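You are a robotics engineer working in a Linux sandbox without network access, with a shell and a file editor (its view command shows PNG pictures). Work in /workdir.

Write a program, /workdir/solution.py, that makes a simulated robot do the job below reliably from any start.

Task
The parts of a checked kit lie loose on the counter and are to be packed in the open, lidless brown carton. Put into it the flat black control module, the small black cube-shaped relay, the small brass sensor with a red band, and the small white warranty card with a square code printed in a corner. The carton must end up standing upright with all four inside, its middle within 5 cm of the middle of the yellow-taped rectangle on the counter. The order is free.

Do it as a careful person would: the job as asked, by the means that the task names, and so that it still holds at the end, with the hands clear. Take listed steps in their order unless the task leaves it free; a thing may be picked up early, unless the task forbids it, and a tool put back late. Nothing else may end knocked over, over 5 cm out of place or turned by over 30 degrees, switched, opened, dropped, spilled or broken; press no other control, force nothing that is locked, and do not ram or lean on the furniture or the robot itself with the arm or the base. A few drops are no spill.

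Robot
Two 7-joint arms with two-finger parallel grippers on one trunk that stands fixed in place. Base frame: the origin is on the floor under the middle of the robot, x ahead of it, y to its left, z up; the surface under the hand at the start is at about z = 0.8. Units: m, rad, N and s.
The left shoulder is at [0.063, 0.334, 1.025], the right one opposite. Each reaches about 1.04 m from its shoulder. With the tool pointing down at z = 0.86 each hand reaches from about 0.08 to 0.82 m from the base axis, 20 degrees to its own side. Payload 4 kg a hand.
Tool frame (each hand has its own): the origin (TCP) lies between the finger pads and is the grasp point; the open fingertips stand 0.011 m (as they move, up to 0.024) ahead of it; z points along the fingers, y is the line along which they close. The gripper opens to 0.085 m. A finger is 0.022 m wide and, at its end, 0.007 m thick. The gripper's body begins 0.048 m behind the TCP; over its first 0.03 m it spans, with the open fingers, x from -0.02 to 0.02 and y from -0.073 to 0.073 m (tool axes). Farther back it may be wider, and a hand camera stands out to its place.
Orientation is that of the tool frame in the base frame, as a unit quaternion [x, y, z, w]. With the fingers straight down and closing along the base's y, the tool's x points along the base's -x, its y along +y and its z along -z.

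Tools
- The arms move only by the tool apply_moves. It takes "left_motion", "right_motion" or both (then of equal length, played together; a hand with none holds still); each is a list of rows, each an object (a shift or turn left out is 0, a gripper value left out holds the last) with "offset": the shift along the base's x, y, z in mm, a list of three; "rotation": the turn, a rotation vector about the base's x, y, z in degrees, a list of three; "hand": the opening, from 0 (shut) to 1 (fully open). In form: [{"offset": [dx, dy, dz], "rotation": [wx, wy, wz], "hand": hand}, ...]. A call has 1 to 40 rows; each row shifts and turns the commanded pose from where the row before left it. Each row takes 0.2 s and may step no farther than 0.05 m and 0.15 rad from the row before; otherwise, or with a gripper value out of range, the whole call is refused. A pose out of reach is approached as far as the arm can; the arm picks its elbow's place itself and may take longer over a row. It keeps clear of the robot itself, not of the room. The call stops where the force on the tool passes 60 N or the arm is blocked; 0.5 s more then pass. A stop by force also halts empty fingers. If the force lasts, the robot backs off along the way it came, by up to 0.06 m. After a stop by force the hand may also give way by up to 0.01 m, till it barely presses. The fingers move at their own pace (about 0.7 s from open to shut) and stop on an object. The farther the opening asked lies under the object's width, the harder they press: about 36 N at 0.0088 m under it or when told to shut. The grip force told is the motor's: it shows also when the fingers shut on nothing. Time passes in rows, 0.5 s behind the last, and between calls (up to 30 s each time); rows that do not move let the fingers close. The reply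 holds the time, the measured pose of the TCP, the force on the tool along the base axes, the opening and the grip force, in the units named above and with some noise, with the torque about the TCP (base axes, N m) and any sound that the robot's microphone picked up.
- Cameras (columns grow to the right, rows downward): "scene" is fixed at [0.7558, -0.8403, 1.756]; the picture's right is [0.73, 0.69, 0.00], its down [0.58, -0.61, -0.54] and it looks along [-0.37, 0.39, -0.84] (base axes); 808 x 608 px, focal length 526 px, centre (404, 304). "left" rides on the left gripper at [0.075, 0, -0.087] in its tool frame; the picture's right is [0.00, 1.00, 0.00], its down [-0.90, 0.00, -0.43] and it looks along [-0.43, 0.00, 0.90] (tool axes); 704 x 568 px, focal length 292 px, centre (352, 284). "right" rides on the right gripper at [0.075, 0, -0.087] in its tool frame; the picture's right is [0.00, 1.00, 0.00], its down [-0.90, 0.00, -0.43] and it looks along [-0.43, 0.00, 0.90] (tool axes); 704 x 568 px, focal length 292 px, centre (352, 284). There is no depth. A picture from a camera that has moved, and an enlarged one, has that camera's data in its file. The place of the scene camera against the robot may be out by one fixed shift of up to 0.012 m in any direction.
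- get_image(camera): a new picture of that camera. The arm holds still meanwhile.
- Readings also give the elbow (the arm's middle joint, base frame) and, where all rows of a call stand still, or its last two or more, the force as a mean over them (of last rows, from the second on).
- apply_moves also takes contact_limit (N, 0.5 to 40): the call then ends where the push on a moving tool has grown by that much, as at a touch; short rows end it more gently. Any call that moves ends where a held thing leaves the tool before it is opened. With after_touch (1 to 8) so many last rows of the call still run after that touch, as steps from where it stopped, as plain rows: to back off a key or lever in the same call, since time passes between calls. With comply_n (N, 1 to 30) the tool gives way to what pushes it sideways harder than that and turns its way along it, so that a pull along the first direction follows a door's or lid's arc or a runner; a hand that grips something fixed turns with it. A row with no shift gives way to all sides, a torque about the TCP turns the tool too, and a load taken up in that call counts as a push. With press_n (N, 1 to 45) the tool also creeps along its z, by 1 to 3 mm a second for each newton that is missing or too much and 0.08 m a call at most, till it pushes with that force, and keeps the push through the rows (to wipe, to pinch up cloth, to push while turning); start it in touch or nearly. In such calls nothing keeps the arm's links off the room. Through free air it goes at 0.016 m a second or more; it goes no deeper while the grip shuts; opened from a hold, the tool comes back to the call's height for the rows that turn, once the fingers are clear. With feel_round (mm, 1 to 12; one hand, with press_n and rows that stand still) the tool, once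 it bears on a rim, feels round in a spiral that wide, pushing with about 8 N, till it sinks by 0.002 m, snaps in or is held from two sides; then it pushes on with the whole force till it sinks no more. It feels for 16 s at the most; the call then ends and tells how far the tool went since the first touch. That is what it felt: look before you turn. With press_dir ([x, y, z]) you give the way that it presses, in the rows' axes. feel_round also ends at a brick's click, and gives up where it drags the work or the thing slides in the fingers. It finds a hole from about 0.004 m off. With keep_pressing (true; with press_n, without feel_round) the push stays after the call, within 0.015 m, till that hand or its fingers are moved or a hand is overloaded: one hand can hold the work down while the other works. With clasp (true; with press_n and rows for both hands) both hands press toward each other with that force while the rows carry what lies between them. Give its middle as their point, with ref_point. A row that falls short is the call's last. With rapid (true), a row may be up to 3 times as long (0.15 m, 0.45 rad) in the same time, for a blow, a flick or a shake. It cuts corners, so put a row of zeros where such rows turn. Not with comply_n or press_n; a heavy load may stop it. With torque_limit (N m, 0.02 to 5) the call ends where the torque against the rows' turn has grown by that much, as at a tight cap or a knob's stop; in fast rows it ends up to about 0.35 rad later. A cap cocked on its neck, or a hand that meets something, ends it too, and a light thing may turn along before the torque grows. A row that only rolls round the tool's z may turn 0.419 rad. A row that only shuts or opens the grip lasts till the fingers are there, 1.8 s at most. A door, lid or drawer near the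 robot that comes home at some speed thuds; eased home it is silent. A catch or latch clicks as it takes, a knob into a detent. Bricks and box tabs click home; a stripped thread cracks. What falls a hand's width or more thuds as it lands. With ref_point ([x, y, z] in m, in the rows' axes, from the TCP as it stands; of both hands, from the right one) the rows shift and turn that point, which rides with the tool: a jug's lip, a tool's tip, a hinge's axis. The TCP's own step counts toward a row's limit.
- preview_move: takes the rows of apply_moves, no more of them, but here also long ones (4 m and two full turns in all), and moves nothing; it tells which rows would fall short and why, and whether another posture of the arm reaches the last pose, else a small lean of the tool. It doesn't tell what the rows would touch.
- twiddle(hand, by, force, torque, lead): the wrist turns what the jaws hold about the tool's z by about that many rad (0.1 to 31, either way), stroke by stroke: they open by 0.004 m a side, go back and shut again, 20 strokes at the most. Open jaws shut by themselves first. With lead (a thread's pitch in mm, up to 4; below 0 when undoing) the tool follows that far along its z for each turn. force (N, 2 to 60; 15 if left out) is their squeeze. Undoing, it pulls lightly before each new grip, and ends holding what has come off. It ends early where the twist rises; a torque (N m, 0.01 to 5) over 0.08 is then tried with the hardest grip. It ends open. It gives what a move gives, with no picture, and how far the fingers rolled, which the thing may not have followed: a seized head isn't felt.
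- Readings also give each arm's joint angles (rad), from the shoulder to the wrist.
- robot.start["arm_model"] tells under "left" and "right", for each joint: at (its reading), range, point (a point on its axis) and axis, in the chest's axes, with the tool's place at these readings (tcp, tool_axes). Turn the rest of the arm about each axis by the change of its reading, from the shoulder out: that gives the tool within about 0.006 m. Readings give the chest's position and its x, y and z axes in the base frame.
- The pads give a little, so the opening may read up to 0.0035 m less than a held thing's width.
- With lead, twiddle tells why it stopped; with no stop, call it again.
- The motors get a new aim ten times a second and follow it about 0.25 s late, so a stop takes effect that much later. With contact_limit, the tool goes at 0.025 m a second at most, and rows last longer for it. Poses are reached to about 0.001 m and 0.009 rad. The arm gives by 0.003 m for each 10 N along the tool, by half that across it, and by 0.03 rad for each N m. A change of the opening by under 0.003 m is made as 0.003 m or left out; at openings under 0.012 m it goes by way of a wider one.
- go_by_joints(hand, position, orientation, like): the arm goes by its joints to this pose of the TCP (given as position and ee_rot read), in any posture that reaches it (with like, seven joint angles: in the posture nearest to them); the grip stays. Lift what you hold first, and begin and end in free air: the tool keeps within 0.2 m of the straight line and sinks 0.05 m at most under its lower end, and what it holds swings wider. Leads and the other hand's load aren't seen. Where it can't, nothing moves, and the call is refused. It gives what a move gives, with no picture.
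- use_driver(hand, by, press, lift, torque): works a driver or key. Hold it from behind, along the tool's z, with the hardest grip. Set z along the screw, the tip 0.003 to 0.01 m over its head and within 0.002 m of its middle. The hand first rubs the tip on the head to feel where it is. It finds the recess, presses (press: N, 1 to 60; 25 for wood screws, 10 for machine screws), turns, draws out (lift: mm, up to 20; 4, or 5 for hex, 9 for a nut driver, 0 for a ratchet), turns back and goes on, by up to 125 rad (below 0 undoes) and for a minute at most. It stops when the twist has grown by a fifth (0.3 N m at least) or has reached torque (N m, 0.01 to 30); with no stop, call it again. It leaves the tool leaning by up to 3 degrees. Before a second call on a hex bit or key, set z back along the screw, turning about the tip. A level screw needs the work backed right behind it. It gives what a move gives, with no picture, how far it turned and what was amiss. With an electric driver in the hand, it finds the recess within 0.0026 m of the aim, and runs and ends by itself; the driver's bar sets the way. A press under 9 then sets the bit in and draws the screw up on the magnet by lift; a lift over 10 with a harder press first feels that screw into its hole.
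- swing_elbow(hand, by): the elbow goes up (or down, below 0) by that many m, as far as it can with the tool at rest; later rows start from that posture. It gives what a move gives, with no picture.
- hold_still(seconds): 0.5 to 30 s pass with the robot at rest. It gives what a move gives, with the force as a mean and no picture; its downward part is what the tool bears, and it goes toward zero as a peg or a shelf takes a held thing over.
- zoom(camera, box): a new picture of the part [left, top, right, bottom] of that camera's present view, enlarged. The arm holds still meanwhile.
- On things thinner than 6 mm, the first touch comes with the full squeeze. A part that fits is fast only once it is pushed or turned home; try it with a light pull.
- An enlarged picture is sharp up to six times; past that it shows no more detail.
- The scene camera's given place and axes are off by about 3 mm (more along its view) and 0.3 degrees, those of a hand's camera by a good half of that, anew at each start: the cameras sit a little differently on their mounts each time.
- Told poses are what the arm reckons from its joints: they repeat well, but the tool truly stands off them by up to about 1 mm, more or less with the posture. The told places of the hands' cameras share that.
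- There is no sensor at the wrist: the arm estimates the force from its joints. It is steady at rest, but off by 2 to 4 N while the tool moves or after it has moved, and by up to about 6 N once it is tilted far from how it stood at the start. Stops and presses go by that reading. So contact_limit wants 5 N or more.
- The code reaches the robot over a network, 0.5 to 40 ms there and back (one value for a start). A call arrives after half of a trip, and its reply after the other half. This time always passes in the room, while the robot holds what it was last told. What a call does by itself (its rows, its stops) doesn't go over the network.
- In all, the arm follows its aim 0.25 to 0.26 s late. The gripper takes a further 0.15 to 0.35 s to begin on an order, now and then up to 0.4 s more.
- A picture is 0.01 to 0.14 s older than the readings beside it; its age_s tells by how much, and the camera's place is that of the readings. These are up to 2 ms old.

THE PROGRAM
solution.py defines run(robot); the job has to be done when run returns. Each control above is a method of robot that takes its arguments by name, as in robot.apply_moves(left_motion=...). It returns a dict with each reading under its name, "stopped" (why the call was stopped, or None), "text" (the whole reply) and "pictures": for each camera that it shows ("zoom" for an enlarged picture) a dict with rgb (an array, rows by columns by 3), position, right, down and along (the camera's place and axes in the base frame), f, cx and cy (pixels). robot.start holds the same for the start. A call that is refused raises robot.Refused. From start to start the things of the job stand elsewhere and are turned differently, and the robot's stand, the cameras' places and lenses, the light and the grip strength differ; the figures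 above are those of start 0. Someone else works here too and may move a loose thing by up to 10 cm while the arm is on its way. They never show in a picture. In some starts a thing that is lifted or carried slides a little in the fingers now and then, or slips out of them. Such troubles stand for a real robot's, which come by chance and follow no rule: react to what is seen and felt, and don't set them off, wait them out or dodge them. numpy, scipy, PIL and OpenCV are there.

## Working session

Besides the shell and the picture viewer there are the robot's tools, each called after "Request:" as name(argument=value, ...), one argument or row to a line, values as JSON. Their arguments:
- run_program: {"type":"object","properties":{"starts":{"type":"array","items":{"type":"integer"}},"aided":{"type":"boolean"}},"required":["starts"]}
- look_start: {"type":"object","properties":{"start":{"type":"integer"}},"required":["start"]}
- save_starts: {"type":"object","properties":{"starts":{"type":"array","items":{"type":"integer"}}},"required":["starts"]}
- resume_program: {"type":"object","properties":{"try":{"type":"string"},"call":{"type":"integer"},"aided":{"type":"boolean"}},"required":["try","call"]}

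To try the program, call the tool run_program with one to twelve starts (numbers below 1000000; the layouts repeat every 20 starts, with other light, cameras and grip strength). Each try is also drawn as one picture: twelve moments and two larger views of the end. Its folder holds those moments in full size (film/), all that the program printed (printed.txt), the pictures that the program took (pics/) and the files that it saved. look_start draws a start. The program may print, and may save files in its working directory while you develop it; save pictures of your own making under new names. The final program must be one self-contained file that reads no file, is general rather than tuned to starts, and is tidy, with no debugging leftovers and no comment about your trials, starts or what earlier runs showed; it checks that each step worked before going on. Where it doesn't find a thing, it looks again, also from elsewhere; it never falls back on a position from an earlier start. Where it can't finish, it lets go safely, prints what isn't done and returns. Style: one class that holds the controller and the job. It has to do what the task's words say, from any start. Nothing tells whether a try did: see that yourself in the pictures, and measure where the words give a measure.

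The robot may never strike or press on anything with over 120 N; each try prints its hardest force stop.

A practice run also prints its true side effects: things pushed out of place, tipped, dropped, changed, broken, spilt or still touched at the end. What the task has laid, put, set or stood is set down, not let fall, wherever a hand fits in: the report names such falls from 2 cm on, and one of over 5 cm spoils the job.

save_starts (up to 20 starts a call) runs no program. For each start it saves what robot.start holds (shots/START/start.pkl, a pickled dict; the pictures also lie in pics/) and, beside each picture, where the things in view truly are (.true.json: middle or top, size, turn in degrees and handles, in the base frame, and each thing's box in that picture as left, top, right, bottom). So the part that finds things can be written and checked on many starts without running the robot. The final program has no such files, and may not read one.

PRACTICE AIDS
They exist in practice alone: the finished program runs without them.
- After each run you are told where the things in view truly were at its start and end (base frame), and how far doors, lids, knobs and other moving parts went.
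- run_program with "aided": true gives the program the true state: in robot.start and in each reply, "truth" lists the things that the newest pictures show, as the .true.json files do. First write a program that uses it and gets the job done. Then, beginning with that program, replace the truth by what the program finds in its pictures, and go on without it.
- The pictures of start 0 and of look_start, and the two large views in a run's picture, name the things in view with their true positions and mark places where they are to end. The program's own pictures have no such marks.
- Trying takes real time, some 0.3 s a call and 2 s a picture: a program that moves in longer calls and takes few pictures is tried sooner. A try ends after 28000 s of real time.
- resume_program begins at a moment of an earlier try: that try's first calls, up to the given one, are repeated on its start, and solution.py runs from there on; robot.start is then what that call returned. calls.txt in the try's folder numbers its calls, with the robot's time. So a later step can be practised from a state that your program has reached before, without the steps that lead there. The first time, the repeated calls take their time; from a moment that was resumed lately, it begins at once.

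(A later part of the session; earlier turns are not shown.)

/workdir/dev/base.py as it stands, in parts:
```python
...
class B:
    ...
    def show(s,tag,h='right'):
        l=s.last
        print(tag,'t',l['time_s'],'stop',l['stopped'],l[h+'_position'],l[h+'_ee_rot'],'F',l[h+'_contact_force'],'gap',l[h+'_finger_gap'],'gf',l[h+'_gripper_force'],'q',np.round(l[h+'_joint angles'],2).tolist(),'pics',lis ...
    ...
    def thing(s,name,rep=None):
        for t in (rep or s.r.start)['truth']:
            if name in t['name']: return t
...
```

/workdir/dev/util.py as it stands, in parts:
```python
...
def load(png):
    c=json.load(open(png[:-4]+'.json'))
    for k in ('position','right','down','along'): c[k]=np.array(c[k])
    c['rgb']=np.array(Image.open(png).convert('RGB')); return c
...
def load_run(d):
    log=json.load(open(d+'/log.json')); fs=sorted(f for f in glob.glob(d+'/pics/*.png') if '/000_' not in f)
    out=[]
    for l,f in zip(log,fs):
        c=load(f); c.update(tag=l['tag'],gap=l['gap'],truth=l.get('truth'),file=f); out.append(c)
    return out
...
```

View /tmp/o.png

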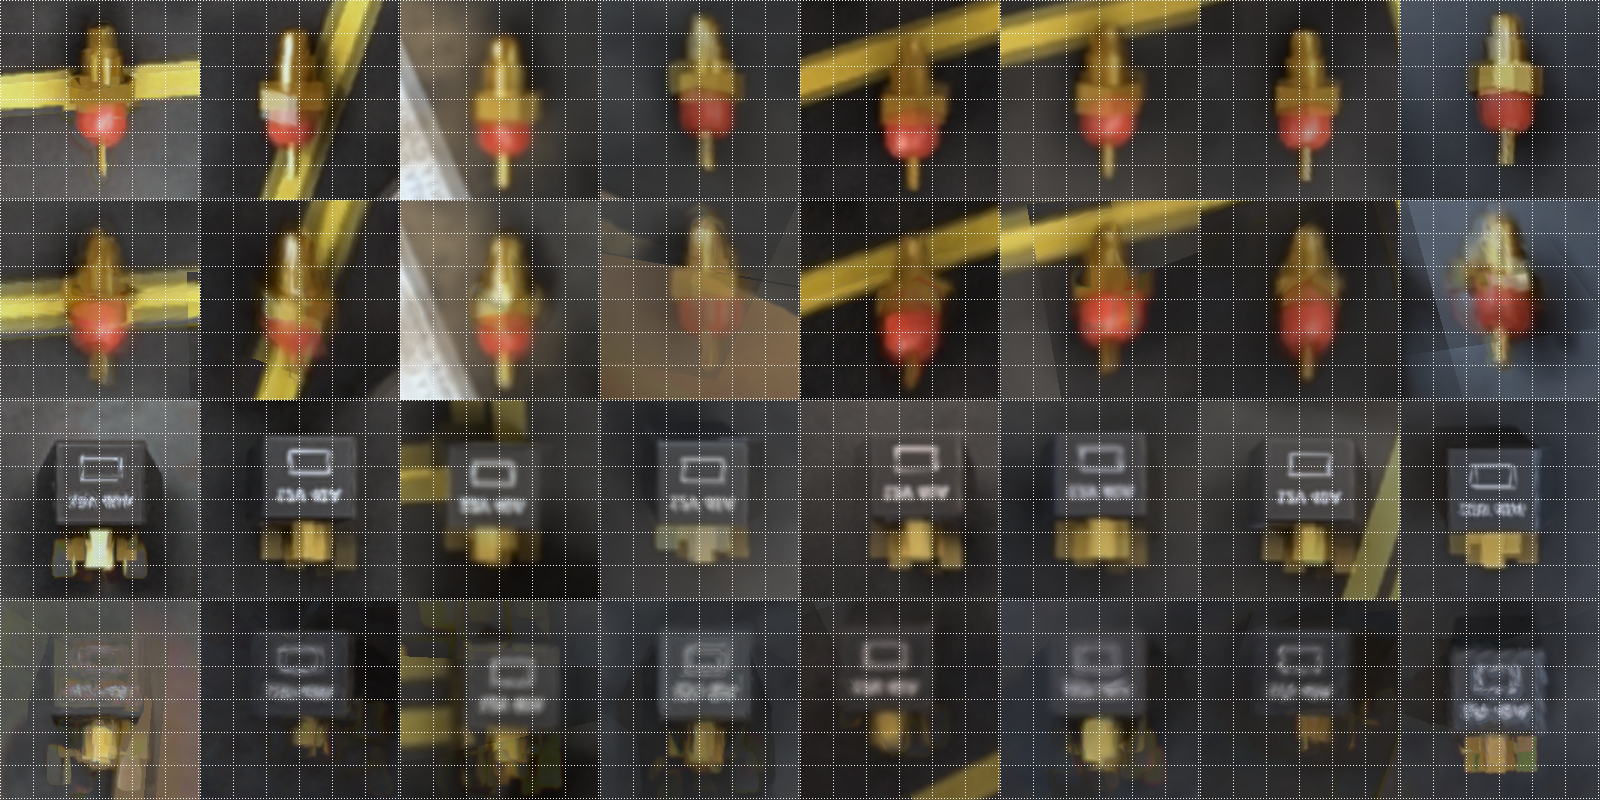

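```bash
cd /workdir
cat > dev/head.py <<'EOF'
"""Packs the kit into the carton and stands the carton in the taped rectangle.

The right arm does the work and its camera does the looking. A thing's place is (x, y, yaw). A tool pose is
(x, y, z, yaw, lean x, lean y): fingers straight down, turned by yaw, then tilted toward the lean vector by its length.
"""
from collections import namedtuple
from itertools import product

import cv2
import numpy as np
from scipy import ndimage
from scipy.spatial.transform import Rotation

TOP = 0.8          # height of the counter
FLOOR = 0.004      # thickness of the carton's floor
WALL = 0.003       # thickness of the carton's walls
OPEN = 0.085       # widest opening of the jaws
PARTS = ('module', 'relay', 'sensor')

Shape = namedtuple('Shape', 'size plane least terms')
Thing = namedtuple('Thing', 'shape place score')
View = namedtuple('View', 'camera rgb clear')


def unit(angle):
    return np.array([np.cos(angle), np.sin(angle)])


def wrap(angle, period=2 * np.pi):
    return (angle + period / 2) % period - period / 2


def ramp(value, low, high):
    return np.clip((value - low) / (high - low), 0, 1)


def to_base(place, x, y):
    """Base coordinates of a point given in a thing's own frame."""
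    c, s = unit(place[2])
    return place[0] + c * x - s * y, place[1] + s * x + c * y


def to_own(place, x, y):
    """A thing's own coordinates of a point given in the base frame."""
    c, s = unit(place[2])
    return c * (x - place[0]) + s * (y - place[1]), c * (y - place[1]) - s * (x - place[0])


def outside(thing, x, y):
    """How far points lie outside a thing's footprint; below zero within it."""
    u, v = to_own(thing.place, x, y)
    du, dv = np.abs(u) - thing.shape.size[0] / 2, np.abs(v) - thing.shape.size[1] / 2
    return np.hypot(np.maximum(du, 0), np.maximum(dv, 0)) + np.minimum(np.maximum(du, dv), 0)


def term(cue, *boxes):
    """A cue that is expected on boxes (x0, x1, y0, y1; mm, own frame), as its name and sample points."""
    points = []
    for x0, x1, y0, y1 in boxes:
        most = 24 if x0 == x1 or y0 == y1 else 6
        counts = [int(min(most, 1 + span / 2)) for span in (x1 - x0, y1 - y0)]
        points += product(np.linspace(x0, x1, counts[0]), np.linspace(y0, y1, counts[1]))
    return cue, np.array(points) / 1000


def outline(x0, x1, y0, y1):
    """The four straight edges of a rectangle."""
    return ([term('edge x', (x, x, y0 + 2, y1 - 2)) for x in (x0, x1)]
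            + [term('edge y', (x0 + 2, x1 - 2, y, y)) for y in (y0, y1)])


def sides(cue, x, y, width):
    """A cue along each side of a centred rectangle with half sizes x and y, in a band that reaches inward."""
    return [term(cue, box) for box in ((-x, width - x, -y, y), (x - width, x, -y, y),
                                       (-x, x, -y, width - y), (-x, x, y - width, y))]


def black_block(length, width, height):
    x, y = length / 2, width / 2
    return Shape((length / 1000, width / 1000, height / 1000), height / 1000, 0.4,
                 outline(-x, x, -y, y) + [term('black', (3 - x, x - 3, 3 - y, y - 3))])


# The ways each thing can lie: its size, the height at which it is matched, the least score and what it looks like.
SHAPES = {
    'module': [black_block(88, 70, 26), black_block(88, 26, 70), black_block(70, 26, 88)],
    'relay': [Shape((0.028, 0.037, 0.026), 0.026, 0.4,
                    outline(-14, 14, -18.5, 7) + [term('black', (-11, 11, -16, 4)), term('brass', (-6, 6, 10, 16))])],
    'sensor': [Shape((0.021, 0.046, 0.018), 0.01, 0.4,
                     [term('red', (-5, 5, 6, 13)), term('not red', (-14, -11, 6, 14), (11, 14, 6, 14)),
                      term('not red', (-6, 6, 19, 24)), term('not red', (-7, 7, -6, 1)),
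                      term('brass', (-8, 8, -2, 2)), term('brass', (-3, 3, -19, -5)),
                      term('edge x', (-7.5, -7.5, 6, 12), (7.5, 7.5, 6, 12)),
                      term('edge x', (-5, -5, -19, -5), (5, 5, -19, -5)),
                      term('edge x', (-1.5, -1.5, 18, 24), (1.5, 1.5, 18, 24))])],
    'card': [Shape((0.105, 0.075, 0.001), 0.0, 0.4,
                   outline(-52.5, 52.5, -37.5, 37.5) + [term('white', (-48, 48, -33, 33))]
                   + sides('not white', 60, 45, 3))],
    'carton': [Shape((0.2, 0.13, 0.088), 0.088, 0.4, outline(-99.5, 99.5, -64.5, 64.5) + sides('brown', 95, 60, 8))],
    'tape': [Shape((0.25, 0.18, 0.0), 0.0, 0.4, sides('brass', 124, 89, 8))],
    'rule': [Shape((0.022, 0.4, 0.0), 0.0, 0.3,
                   [term('edge x', (x, x, -200, 200)) for x in (-11, 11)]
                   + [term('teal', (-8, 8, -200, 200)), term('black', (15, 25, -200, 200))])],
}


class Grid:
    """Square cells over a part of the counter."""

    def __init__(self, low, high, cell):
        self.low, self.cell = np.array(low, float), cell
        self.x, self.y = np.meshgrid(np.arange(low[0], high[0], cell, dtype=np.float32),
                                     np.arange(low[1], high[1], cell, dtype=np.float32), indexing='ij')
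EOF
cat > dev/see.py <<'EOF'
    # ------------------------------------------------------------------ seeing

    @staticmethod
    def pixels(camera, x, y, z):
        """Column and row at which a camera shows points of the base frame."""
        d = [x - np.float32(camera['position'][0]), y - np.float32(camera['position'][1]),
             z - np.float32(camera['position'][2])]
        right, down, along = (sum(np.float32(a) * b for a, b in zip(camera[axis], d))
                              for axis in ('right', 'down', 'along'))
        scale = camera['f'] / np.maximum(along, 0.005)
        return (np.float32(right * scale + camera['cx'] - 0.5), np.float32(down * scale + camera['cy'] - 0.5))

    def flatten(self, view, grid, z, carton=None):
        """A view laid on the level plane at height z, and where nothing hides that plane."""
        u, v = self.pixels(view.camera, grid.x, grid.y, np.float32(z))
        rgb = cv2.remap(view.rgb, u, v, cv2.INTER_LINEAR, borderMode=cv2.BORDER_REPLICATE)
        clear = cv2.remap(view.clear, u, v, cv2.INTER_NEAREST) > 0
        if carton:
            clear &= ~self.behind_walls(carton, view.camera['position'], grid, z)
        return rgb.astype(np.float32) / self.counter_colour, clear

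    @staticmethod
    def behind_walls(carton, eye, grid, z):
        """The cells at height z that the carton's walls hide from an eye."""
        share = np.float32(max(TOP + carton.shape.size[2] - z, 0) / (eye[2] - z))
        own = to_own(np.float32(carton.place), grid.x, grid.y)
        eye = to_own(carton.place, eye[0], eye[1])
        enter, leave, inside = 0, 1, True
        for p, e, size in zip(own, eye, carton.shape.size):
            run = (np.float32(e) - p) * share + 1e-9
            a, b = (-size / 2 - 0.003 - p) / run, (size / 2 + 0.003 - p) / run
            enter, leave = np.maximum(enter, np.minimum(a, b)), np.minimum(leave, np.maximum(a, b))
            inside = inside & (np.maximum(np.abs(p), np.abs(p + run)) < size / 2 - 0.004)
        return (enter < leave) & ~inside

    def balance(self, views):
        """Takes the counter's colour as the grey that all other colours are measured by."""
        grid = Grid((0.36, -0.7), (0.7, 0.05), 0.005)
        seen = [rgb[clear] for rgb, clear in (self.flatten(view, grid, TOP) for view in views)]
        self.counter_colour = self.counter_colour * np.median(np.concatenate(seen), axis=0)

    @staticmethod
    def colour_cue(name, rgb):
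        r, g, b = rgb[..., 0], rgb[..., 1], rgb[..., 2]
        if name == 'red':
            return ramp((r - 1.5 * g + 0.5 * b) / (r + 0.2), 0.15, 0.35)
        if name == 'brass':
            return ramp((np.minimum(r, g) - b) / (g + 0.3), 0.08, 0.28)
        if name == 'brown':
            return ramp((r - b) / (r + 0.3), 0.08, 0.2) * ramp(r, 0.4, 0.8)
        if name == 'teal':
            return ramp((np.minimum(g, b) - r) / (g + 0.3), -0.02, 0.08) * ramp(g, 1.4, 2.0)
        if name == 'white':
            return ramp(np.minimum(r, b), 1.6, 2.2)
        return ramp(g, 2.6, 1.8) * ramp((r - b) / (r + 0.3), 0.3, 0.18)

    def cue_maps(self, views, grid, z, shape, carton):
        """The cues that a shape asks for on the plane at height z, averaged over the views that show each cell.

        Edges are kept as the cosine and sine of twice their direction, so that texture and parallax cancel out.
        """
        colours = {cue.split()[-1] for cue, _ in shape.terms if not cue.startswith('edge')}
        maps = {name: np.zeros(grid.x.shape, np.float32) for name in colours | {'cos', 'sin'}}
        total = np.zeros(grid.x.shape, np.float32)
        for view in views:
            rgb, clear = self.flatten(view, grid, z, carton)
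            if not clear.any():
                continue
            eye = np.float32(view.camera['position'])
            weight = clear * (0.09 / ((grid.x - eye[0]) ** 2 + (grid.y - eye[1]) ** 2 + (eye[2] - z) ** 2)) ** 2
            level = np.log(cv2.GaussianBlur(rgb, (0, 0), max(0.6, 0.0006 / grid.cell)) + 0.3)
            gx = cv2.Sobel(level, cv2.CV_32F, 0, 1, scale=0.001 / 8 / grid.cell)
            gy = cv2.Sobel(level, cv2.CV_32F, 1, 0, scale=0.001 / 8 / grid.cell)
            xx, yy, xy = (cv2.transform(a, np.full((1, 3), 1 / 3)) for a in (gx * gx, gy * gy, gx * gy))
            strength = weight / (xx + yy + (0.03 if grid.cell < 0.0015 else 0.018) ** 2)
            maps['cos'] += (xx - yy) * strength
            maps['sin'] += 2 * xy * strength
            for name in colours:
                maps[name] += weight * self.colour_cue(name, rgb)
            total += weight
        maps = {name: values / np.maximum(total, 1e-6) for name, values in maps.items()}
        maps.update({'not ' + name: (total > 0) - maps[name] for name in colours})
        maps['blind'] = (total == 0).astype(np.float32)
        return maps

    @staticmethod
    def match(maps, grid, shape, allowed, yaws):
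        """For each allowed cell, the best score of a shape centred there and the yaw that gives it.

        The score is the geometric mean of the shape's terms, so every one of them has to show.
        """
        cells = np.flatnonzero(allowed)
        best, best_yaw = np.zeros(len(cells)), np.zeros(len(cells))
        for yaw in yaws:
            across = np.float32(np.cos(2 * yaw)) * maps['cos'] + np.float32(np.sin(2 * yaw)) * maps['sin']
            alive, total = np.arange(len(cells)), np.zeros(len(cells))
            for cue, points in shape.terms:
                values = {'edge x': across, 'edge y': -across}[cue] if cue.startswith('edge') else maps[cue]
                di, dj = np.rint(np.array(to_base((0, 0, yaw), *points.T)) / grid.cell).astype(int)
                index = cells[alive, None] + di * grid.x.shape[1] + dj
                value = (values + 0.25 * maps['blind']).take(index, mode='clip').mean(axis=1)
                total[alive] += np.log(np.maximum(value, 0) + 0.05)
                if len(alive) > 3000:
                    alive = alive[value > 0.03]
            score = np.exp(total[alive] / len(shape.terms)) - 0.05
            better = score > best[alive]
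            best[alive[better]], best_yaw[alive[better]] = score[better], yaw
        return np.c_[grid.x.flat[cells], grid.y.flat[cells], best_yaw], best

    def refine(self, views, name, thing, play=0.005, turn=0.1):
        """The best fit of a thing close to where it is thought to be."""
        shape, place = thing.shape, thing.place
        carton = None if name == 'carton' else self.things.get('carton')
        z = TOP + shape.plane + (FLOOR if carton and outside(carton, *place[:2]) < -0.01 else 0)
        radius = max(np.hypot(*points.T).max() for _, points in shape.terms)
        half = radius + play + 0.004
        grid = Grid(place[:2] - half, place[:2] + half, 0.0005 if radius < 0.1 else 0.001)
        allowed = np.hypot(grid.x - place[0], grid.y - place[1]) <= play
        yaws = place[2] + np.linspace(-turn, turn, 2 * int(turn * max(radius, 0.04) / 0.001) + 1)
        places, scores = self.match(self.cue_maps(views, grid, z, shape, carton), grid, shape, allowed, yaws)
        weights = np.maximum(scores - 0.97 * scores.max(), 0) + 1e-12
        return Thing(shape, np.average(places, axis=0, weights=weights), scores.max())

    def candidates(self, views, name, shape, low, high):
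        """The best fits of a shape whose middle lies between two corners, best first."""
        radius = max(np.hypot(*points.T).max() for _, points in shape.terms)
        grid = Grid(np.subtract(low, radius + 0.004), np.add(high, radius + 0.004), 0.0015 if radius < 0.04 else 0.002)
        carton = None if name == 'carton' else self.things.get('carton')
        maps = self.cue_maps(views, grid, TOP + shape.plane, shape, carton)
        allowed = (grid.x > low[0]) & (grid.x < high[0]) & (grid.y > low[1]) & (grid.y < high[1])
        allowed &= (np.indices(allowed.shape).sum(axis=0) % 2 == 0) & (maps['blind'] == 0)
        step = min(0.17, 0.005 / radius)
        yaws = np.arange(0, 2 * np.pi if name in ('relay', 'sensor') else np.pi, step)
        places, scores = self.match(maps, grid, shape, allowed, np.arange(-0.3, 0.3, step) if name == 'rule' else yaws)
        found = []
        while len(found) < 4 and scores.size and scores.max() > 0.1:
            place = places[scores.argmax()]
            found.append(self.refine(views, name, Thing(shape, place, 0), turn=step))
            scores[np.hypot(*(places[:, :2] - place[:2]).T) < 0.012] = 0
        return sorted(found, key=lambda thing: -thing.score)
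EOF
cat > dev/evalsee.py <<'EOF'
import sys,time
exec(open('dev/util.py').read())
exec(open('dev/head.py').read())
exec("class P:\n"+open('dev/see.py').read())
def mk(c):
    v,u=np.indices((568,704))
    ok=(u>1)&(u<702)&(v>1)&((v<318)|((abs(u-352)<95)&(v<460))|((abs(u-352)>175)&(v<385)))
    return View(c,c['rgb'],ok.astype(np.uint8))
def true(T,k):
    if k=='rule': return np.array([T['tape']['top'][0]-0.344,-0.6,0])
    t=T[k]
    if k=='card':
        c=np.array(t['own_corners']); d=c[1]-c[0]+c[2]-c[3]; return np.array([*c.mean(0)[:2],np.arctan2(d[1],d[0])])
    return np.array([*t.get('centre',t.get('top'))[:2],np.radians(t['yaw'])])
def err(t,T,k):
    e=t.place-true(T,k); return '(%.1f %.1f %.1f)%.2f'%(e[0]*1e3,e[1]*1e3,np.degrees(wrap(e[2],2*np.pi if k in('relay','sensor') else np.pi)),t.score)
if __name__=='__main__':
  for d in sorted(glob.glob('runs/00[45]*')):
    R=load_run(d); T=R[9]['truth']; p=P(); p.things={}; p.counter_colour=np.ones(3,np.float32)
    V=[mk(c) for c in R[:10]]; p.balance(V); print(d)
    for k in ['carton','tape','rule','card','module','relay','sensor']:
        t0=time.time()
        f=p.candidates(V,k,SHAPES[k][0],*(((0.15,-0.603),(0.45,-0.597)) if k=='rule' else ((0.22,-0.82),(0.86,0.15))))
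        p.things[k]=f[0]
        far=[t for t in f if np.hypot(*(t.place-true(T,k))[:2])>0.012]
        s='  %-7s %s next %s  %.1fs'%(k,err(f[0],T,k),err(far[0],T,k) if far else '',time.time()-t0)
        C=[mk(c) for c in R if c['tag']=='close '+k]
        if C:
            g=p.candidates(C,k,SHAPES[k][0],f[0].place[:2]-0.12,f[0].place[:2]+0.12)
            far=[t for t in g if np.hypot(*(t.place-true(T,k))[:2])>0.012]
            s+=' | close %s next %.2f single %s'%(err(g[0],T,k),far[0].score if far else 0,[round(float(p.refine([c],k,g[0]).score),2) for c in C])
        print(s)
EOF
python3 dev/evalsee.py
```

```text
runs/004_start0
  carton  (-1.5 0.0 -0.1)0.94 next (17.0 0.0 -0.5)0.54  1.6s
  tape    (-2.0 -1.2 -0.2)0.99 next (205.0 -36.8 90.0)0.62  2.9s
  rule    (-0.1 1.2 -0.1)0.90 next (-14.8 -3.7 5.0)0.33  0.5s
  card    (-2.5 0.0 -0.3)0.79 next (222.8 -154.8 62.9)0.55  1.2s | close (0.6 0.7 -0.4)0.87 next 0.48 single [0.76, 0.76, 0.99]
  module  (-2.4 -0.7 0.0)0.72 next (540.9 -159.5 34.0)0.48  0.8s | close (-0.5 -1.2 -0.1)0.86 next 0.38 single [0.93, 0.93, 0.78]
  relay   (-1.9 -0.9 -0.0)0.68 next (533.3 101.9 -177.3)0.52  1.0s | close (0.5 0.1 1.2)0.80 next 0.40 single [0.86, 0.84, 0.88]
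  sensor  (0.5 0.1 -0.2)0.74 next (236.3 -204.0 76.9)0.60  1.3s | close (2.8 0.7 -1.4)0.83 next 0.50 single [0.85, 0.75, 0.92]
runs/005_start1
  carton  (-0.4 1.1 -0.6)0.88 next (294.3 -501.0 -6.3)0.61  1.4s
  tape    (-0.5 1.7 0.0)1.00 next (203.0 -40.3 86.9)0.60  2.2s
  rule    (2.2 1.7 -0.1)0.94 next (13.7 -3.6 4.1)0.39  0.4s
  card    (-0.6 1.3 0.3)0.84 next (225.3 -225.7 63.2)0.57  1.1s
  module  (-0.4 1.2 0.4)0.83 next (-83.7 -146.0 80.6)0.52  0.7s | close (-1.6 1.7 0.4)0.84 next 0.38 single [0.87, 0.82]
  relay   (-2.3 1.4 0.0)0.82 next (198.3 194.8 27.7)0.50  0.9s | close (-3.1 -1.9 0.6)0.84 next 0.49 single [0.95, 0.88]
  sensor  (-3.9 0.3 9.2)0.76 next (2.6 21.9 -163.5)0.74  1.2s | close (-1.7 -0.5 5.2)0.81 next 0.75 single [0.8, 0.84]
runs/005_start10
  carton  (-1.8 2.7 -0.3)0.90 next (423.3 -325.1 73.6)0.52  1.3s
  tape    (-2.9 2.8 0.9)0.94 next (205.4 -33.7 -89.8)0.66  2.4s
  rule    (1.0 -3.9 -0.0)0.81 next (11.9 -1.6 -4.5)0.43  0.4s
  card    (-1.6 3.0 0.1)0.93 next (223.9 -151.6 62.8)0.58  1.0s
  module  (-1.4 3.2 0.4)0.77 next (525.0 -146.1 41.1)0.49  0.7s | close (-1.5 3.2 0.6)0.81 next 0.36 single [0.81, 0.82]
  relay   (-2.0 3.3 0.7)0.77 next (357.7 292.0 2.0)0.47  0.9s | close (-1.0 -2.2 1.3)0.75 next 0.36 single [0.8, 0.81]
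  sensor  (0.5 1.4 0.6)0.81 next (414.8 402.9 57.4)0.56  1.1s | close (-0.3 1.4 0.2)0.86 next 0.54 single [0.89, 0.87]
runs/005_start16
  carton  (-1.1 2.6 0.3)0.87 next (418.8 -330.9 75.1)0.54  1.5s
  tape    (0.4 1.4 -0.1)1.00 next (208.0 -33.7 -89.9)0.66  2.5s
  rule    (1.9 1.7 -0.1)0.79 next (-12.6 0.7 5.0)0.32  0.4s
  card    (-0.3 1.8 0.3)0.87 next (226.5 -152.3 63.7)0.52  1.0s
  module  (-1.1 1.9 -0.1)0.83 next (520.6 -75.0 -46.9)0.43  0.7s | close (-0.9 1.7 -0.1)0.74 next 0.28 single [0.78, 0.62]
  relay   (-0.1 2.4 -0.6)0.87 next (6.2 12.0 -179.6)0.52  0.9s | close (-0.5 -0.2 -0.3)0.80 next 0.48 single [0.59, 0.91]
  sensor  (-1.2 4.9 -1.4)0.89 next (453.4 139.2 -67.4)0.57  1.1s | close (-1.0 4.9 -1.1)0.90 next 0.50 single [0.91, 0.93]
runs/005_start19
  carton  (-4.4 2.7 0.4)0.87 next (-4.8 -20.5 0.7)0.71  1.5s
  tape    (-5.0 2.0 -0.2)1.00 next (159.8 -101.2 -4.1)0.51  2.7s
  rule    (-3.6 -0.8 -0.1)0.97 next (-13.8 0.3 3.8)0.38  0.4s
  card    (-5.3 1.6 0.3)0.97 next (222.0 -142.6 63.0)0.54  1.1s
  module  (-5.0 1.3 -0.1)0.83 next (-35.9 -4.6 -0.6)0.46  0.7s | close (-4.4 1.8 -0.3)0.77 next 0.41 single [0.76, 0.78]
  relay   (-5.4 1.5 -0.3)0.76 next (195.0 -12.1 -18.6)0.37  1.0s | close (-0.3 -5.2 -0.2)0.83 next 0.48 single [0.81, 0.85]
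  sensor  (-3.5 2.3 -0.8)0.74 next (-91.3 -192.3 4.1)0.55  1.3s | close (-2.6 2.3 -1.9)0.87 next 0.50 single [0.83, 0.91]
runs/005_start2
  carton  (-0.6 2.2 0.3)0.88 next (-4.6 -11.7 -0.1)0.59  1.5s
  tape    (-0.7 1.6 0.2)0.93 next (207.7 -31.8 -89.9)0.67  2.5s
  rule    (0.9 -1.0 0.2)0.89 next (12.3 -4.4 -3.8)0.40  0.4s
  card    (-1.0 1.9 0.3)0.91 next (225.3 -151.6 63.7)0.56  1.0s
  module  (-0.5 1.8 0.4)0.79 next (565.0 117.9 -11.5)0.50  0.7s | close (-0.3 2.0 0.5)0.83 next 0.55 single [0.85, 0.81]
  relay   (-0.6 2.6 -1.2)0.79 next (-6.6 12.5 178.2)0.46  0.9s | close (-1.3 1.9 -0.6)0.91 next 0.53 single [0.94, 0.89]
  sensor  (1.9 2.2 -1.5)0.81 next (357.3 350.0 2.6)0.57  1.3s | close (1.7 2.0 -1.8)0.85 next 0.56 single [0.89, 0.89]
runs/005_start5
  carton  (-1.8 0.5 -0.2)0.89 next (133.9 -280.0 2.2)0.49  1.4s
  tape    (-2.0 0.7 0.0)1.00 next (162.5 -94.8 -4.2)0.49  2.6s
  rule    (0.9 -0.7 -0.1)0.92 next (23.9 -5.1 7.5)0.30  0.4s
  card    (-1.9 0.9 0.1)0.90 next (225.1 -153.2 63.1)0.54  1.0s
  module  (-2.6 0.5 -0.6)0.77 next (257.9 -372.3 21.3)0.43  0.7s | close (-2.2 0.5 -0.4)0.82 next 0.34 single [0.81, 0.84]
  relay   (-2.9 0.7 -1.0)0.79 next (-13.8 4.7 179.1)0.47  0.8s | close (-1.1 -2.0 0.6)0.76 next 0.33 single [0.77, 0.8]
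  sensor  (1.0 2.3 -0.6)0.88 next (125.7 -260.3 83.6)0.59  1.2s | close (0.3 1.6 -0.6)0.92 next 0.45 single [0.93, 0.92]
runs/005_start8
  carton  (-1.3 1.5 0.4)0.81 next (345.4 -434.3 86.7)0.59  1.4s
  tape    (-1.3 1.0 -0.1)1.00 next (160.6 -100.7 -6.8)0.56  2.8s
  rule    (-0.6 1.5 -0.1)0.95 next (23.9 3.5 -7.2)0.28  0.4s
  card    (-2.1 1.5 0.2)0.95 next (226.4 -197.5 63.1)0.61  1.0s
  module  (-2.6 2.5 -0.6)0.76 next (-31.4 -8.6 0.3)0.42  0.7s | close (-2.5 2.9 -0.6)0.84 next 0.46 single [0.83, 0.83]
  relay   (-2.4 2.5 -0.5)0.75 next (234.8 -636.8 -122.0)0.27  0.9s | close (-2.7 1.8 1.1)0.91 next 0.29 single [0.89, 0.94]
  sensor  (-2.1 5.1 0.8)0.76 next (116.7 -505.0 -2.1)0.63  1.2s | close (-2.9 5.6 -0.2)0.89 next 0.46 single [0.87, 0.92]
```

```bash
cd /workdir
python3 - <<'EOF'
s=open('/workdir/dev/head.py').read()
a=s.index("    'sensor': [Shape"); b=s.index("    'card': [Shape")
s=s[:a]+"""    'sensor': [Shape((0.021, 0.044, 0.018), 0.01, 0.6,
                     [term('red', (-5, 5, 4, 11)), term('not red', (-14, -11, 4, 12), (11, 14, 4, 12)),
                      term('not red', (-6, 6, 17, 22)), term('not red', (-7, 7, -8, -2)),
                      term('brass', (-8, 8, -4, -1)), term('brass', (-3, 3, -20, -8)),
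                      term('not brass', (-9, -4, 17, 23), (4, 9, 17, 23)),
                      term('edge x', (-7.5, -7.5, 4, 10), (7.5, 7.5, 4, 10)),
                      term('edge x', (-5, -5, -20, -8), (5, 5, -20, -8)),
                      term('edge x', (-1.5, -1.5, 16, 21), (1.5, 1.5, 16, 21)),
                      term('edge y', (-10, -7, -6, -6), (7, 10, -6, -6), (-2, 2, -22, -22))])],
"""+s[b:]
s=s.replace("sides('brass', 124, 89, 8))]","sides('brass', 123, 88, 8) + outline(-125, 125, -90, 90))]")
open('/workdir/dev/head.py','w').write(s)
EOF
cat > dev/t4.py <<'EOF'
__name__='x'
exec(open('dev/evalsee.py').read())
E=[]
for s in range(20):
    st=pickle.load(open(f'shots/{s}/start.pkl','rb')); c=st['pictures']['right']
    tr=json.load(open(f'shots/{s}/pics/000_scene.true.json'))['things']
    T={'card':[t for t in tr if 'warranty' in t['name']][0]}
    p=P(); p.things={}; p.counter_colour=np.ones(3,np.float32); V=[mk(c)]; p.balance(V)
    t=p.refine(V,'card',Thing(SHAPES['card'][0],true(T,'card'),0),play=0.01)
    E.append([*(t.place-true(T,'card'))[:2]*1e3,t.score])
E=np.array(E); print(E.round(1).T); print(E.mean(0),E.std(0))
EOF
python3 dev/t4.py; python3 dev/evalsee.py | grep "sensor\|tape" | cut -c1-150
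```

```text
[[-3.5  2.9  3.   0.7 -1.1  2.5  1.4  1.3  3.   0.1  3.6  3.9  4.4 -1.3
  -1.9  2.3  0.5 -0.2  0.1  2.4]
 [ 1.7  1.6  1.   2.4  1.4  1.3  1.9  7.1  1.5  1.6  3.4 -0.  -0.6  3.9
   2.9  2.7  0.7  2.9 -1.5  4.5]
 [ 1.   1.   1.   0.9  1.   0.9  1.   1.   1.   0.9  1.   1.   0.9  1.
   1.   1.   1.   1.   1.   1. ]]
[1.20686348 2.0210471  0.95894057] [2.05279659 1.83077181 0.03026824]
  tape    (-2.4 -0.9 -0.0)0.95 next   3.1s
  sensor  (-1.2 0.1 0.1)0.70 next (341.7 379.8 171.9)0.56  1.3s | close (1.3 0.6 -0.8)0.82 next 0.38 single [0.82, 0.73, 0.93]
  tape    (-1.1 1.7 -0.0)0.98 next   2.6s
  sensor  (-0.9 2.5 0.9)0.64 next (2.5 19.8 -163.1)0.52  1.1s | close (-2.1 1.2 2.2)0.72 next 0.52 single [0.73, 0.8]
  tape    (-2.2 2.7 -0.0)0.91 next (-11.9 2.3 1.9)0.49  2.7s
  sensor  (-0.7 2.6 1.4)0.76 next (419.2 414.7 17.2)0.51  1.1s | close (-1.9 2.8 1.2)0.84 next 0.45 single [0.88, 0.85]
  tape    (-0.2 1.8 -0.0)0.94 next   2.9s
  sensor  (-1.7 3.2 -1.1)0.81 next (462.3 137.1 95.8)0.57  1.2s | close (-1.3 3.3 -1.2)0.83 next 0.46 single [0.88, 0.91]
  tape    (-5.3 1.7 -0.0)0.98 next (-13.7 -0.9 -3.4)0.53  3.4s
  sensor  (-3.4 2.2 -1.0)0.72 next (-313.8 298.2 -27.4)0.49  1.2s | close (-4.4 2.0 -1.6)0.77 next 0.46 single [0.84, 0.86]
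  tape    (-0.5 2.6 -0.0)0.90 next   3.0s
  sensor  (1.1 2.3 -0.9)0.72 next (366.7 348.2 164.1)0.53  1.4s | close (-0.1 2.2 -0.8)0.76 next 0.44 single [0.85, 0.84]
  tape    (-2.3 0.8 -0.0)0.99 next   3.3s
  sensor  (-0.1 2.0 -0.4)0.83 next (-246.8 243.6 53.9)0.48  1.2s | close (-1.3 1.1 -0.5)0.89 next 0.35 single [0.92, 0.9]
  tape    (-1.8 1.3 -0.0)0.98 next   3.4s
  sensor  (-1.5 3.3 -1.3)0.74 next (116.2 -512.3 -5.3)0.51  1.2s | close (-2.6 4.0 -1.1)0.86 next 0.39 single [0.84, 0.91]
```

```bash
cd /workdir; ls -la . dev runs
```

```text
.:
total 44
drwxr-xr-x  7 agent agent  4096 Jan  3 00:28 .
drwxr-xr-x 22 root  root   4096 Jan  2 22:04 ..
drwxr-xr-x  2 agent agent  4096 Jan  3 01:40 dev
drwxr-xr-x  2 agent agent  4096 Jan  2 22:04 pics
drwxr-xr-x 12 agent agent  4096 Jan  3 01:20 runs
drwxr-xr-x 22 agent agent  4096 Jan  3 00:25 shots
-rw-r--r--  1 agent agent 12349 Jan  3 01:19 solution.py
drwxr-xr-x  3 agent agent  4096 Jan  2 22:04 start0

dev:
total 76
drwxr-xr-x 2 agent agent  4096 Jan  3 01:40 .
drwxr-xr-x 7 agent agent  4096 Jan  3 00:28 ..
-rw-r--r-- 1 agent agent 12299 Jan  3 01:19 aided_v1.py
-rw-r--r-- 1 agent agent  2808 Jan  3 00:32 base.py
-rw-r--r-- 1 agent agent  1805 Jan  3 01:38 evalsee.py
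-rw-r--r-- 1 agent agent  5195 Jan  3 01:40 head.py
-rw-r--r-- 1 agent agent  8538 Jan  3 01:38 see.py
-rw-r--r-- 1 agent agent   754 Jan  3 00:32 t1.py
-rw-r--r-- 1 agent agent   830 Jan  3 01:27 t2.py
-rw-r--r-- 1 agent agent  1729 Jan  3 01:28 t3.py
-rw-r--r-- 1 agent agent   573 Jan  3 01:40 t4.py
-rw-r--r-- 1 agent agent  1216 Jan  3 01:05 util.py

runs:
total 48
drwxr-xr-x 12 agent agent 4096 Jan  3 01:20 .
drwxr-xr-x  7 agent agent 4096 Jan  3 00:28 ..
drwxr-xr-x  4 agent agent 4096 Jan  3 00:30 002_start0
drwxr-xr-x  4 agent agent 4096 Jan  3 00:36 003_start0
drwxr-xr-x  4 agent agent 4096 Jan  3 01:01 004_start0
drwxr-xr-x  4 agent agent 4096 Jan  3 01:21 005_start1
drwxr-xr-x  4 agent agent 4096 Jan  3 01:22 005_start10
drwxr-xr-x  4 agent agent 4096 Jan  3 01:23 005_start16
drwxr-xr-x  4 agent agent 4096 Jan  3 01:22 005_start19
drwxr-xr-x  4 agent agent 4096 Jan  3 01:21 005_start2
drwxr-xr-x  4 agent agent 4096 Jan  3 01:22 005_start5
drwxr-xr-x  4 agent agent 4096 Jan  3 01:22 005_start8
```

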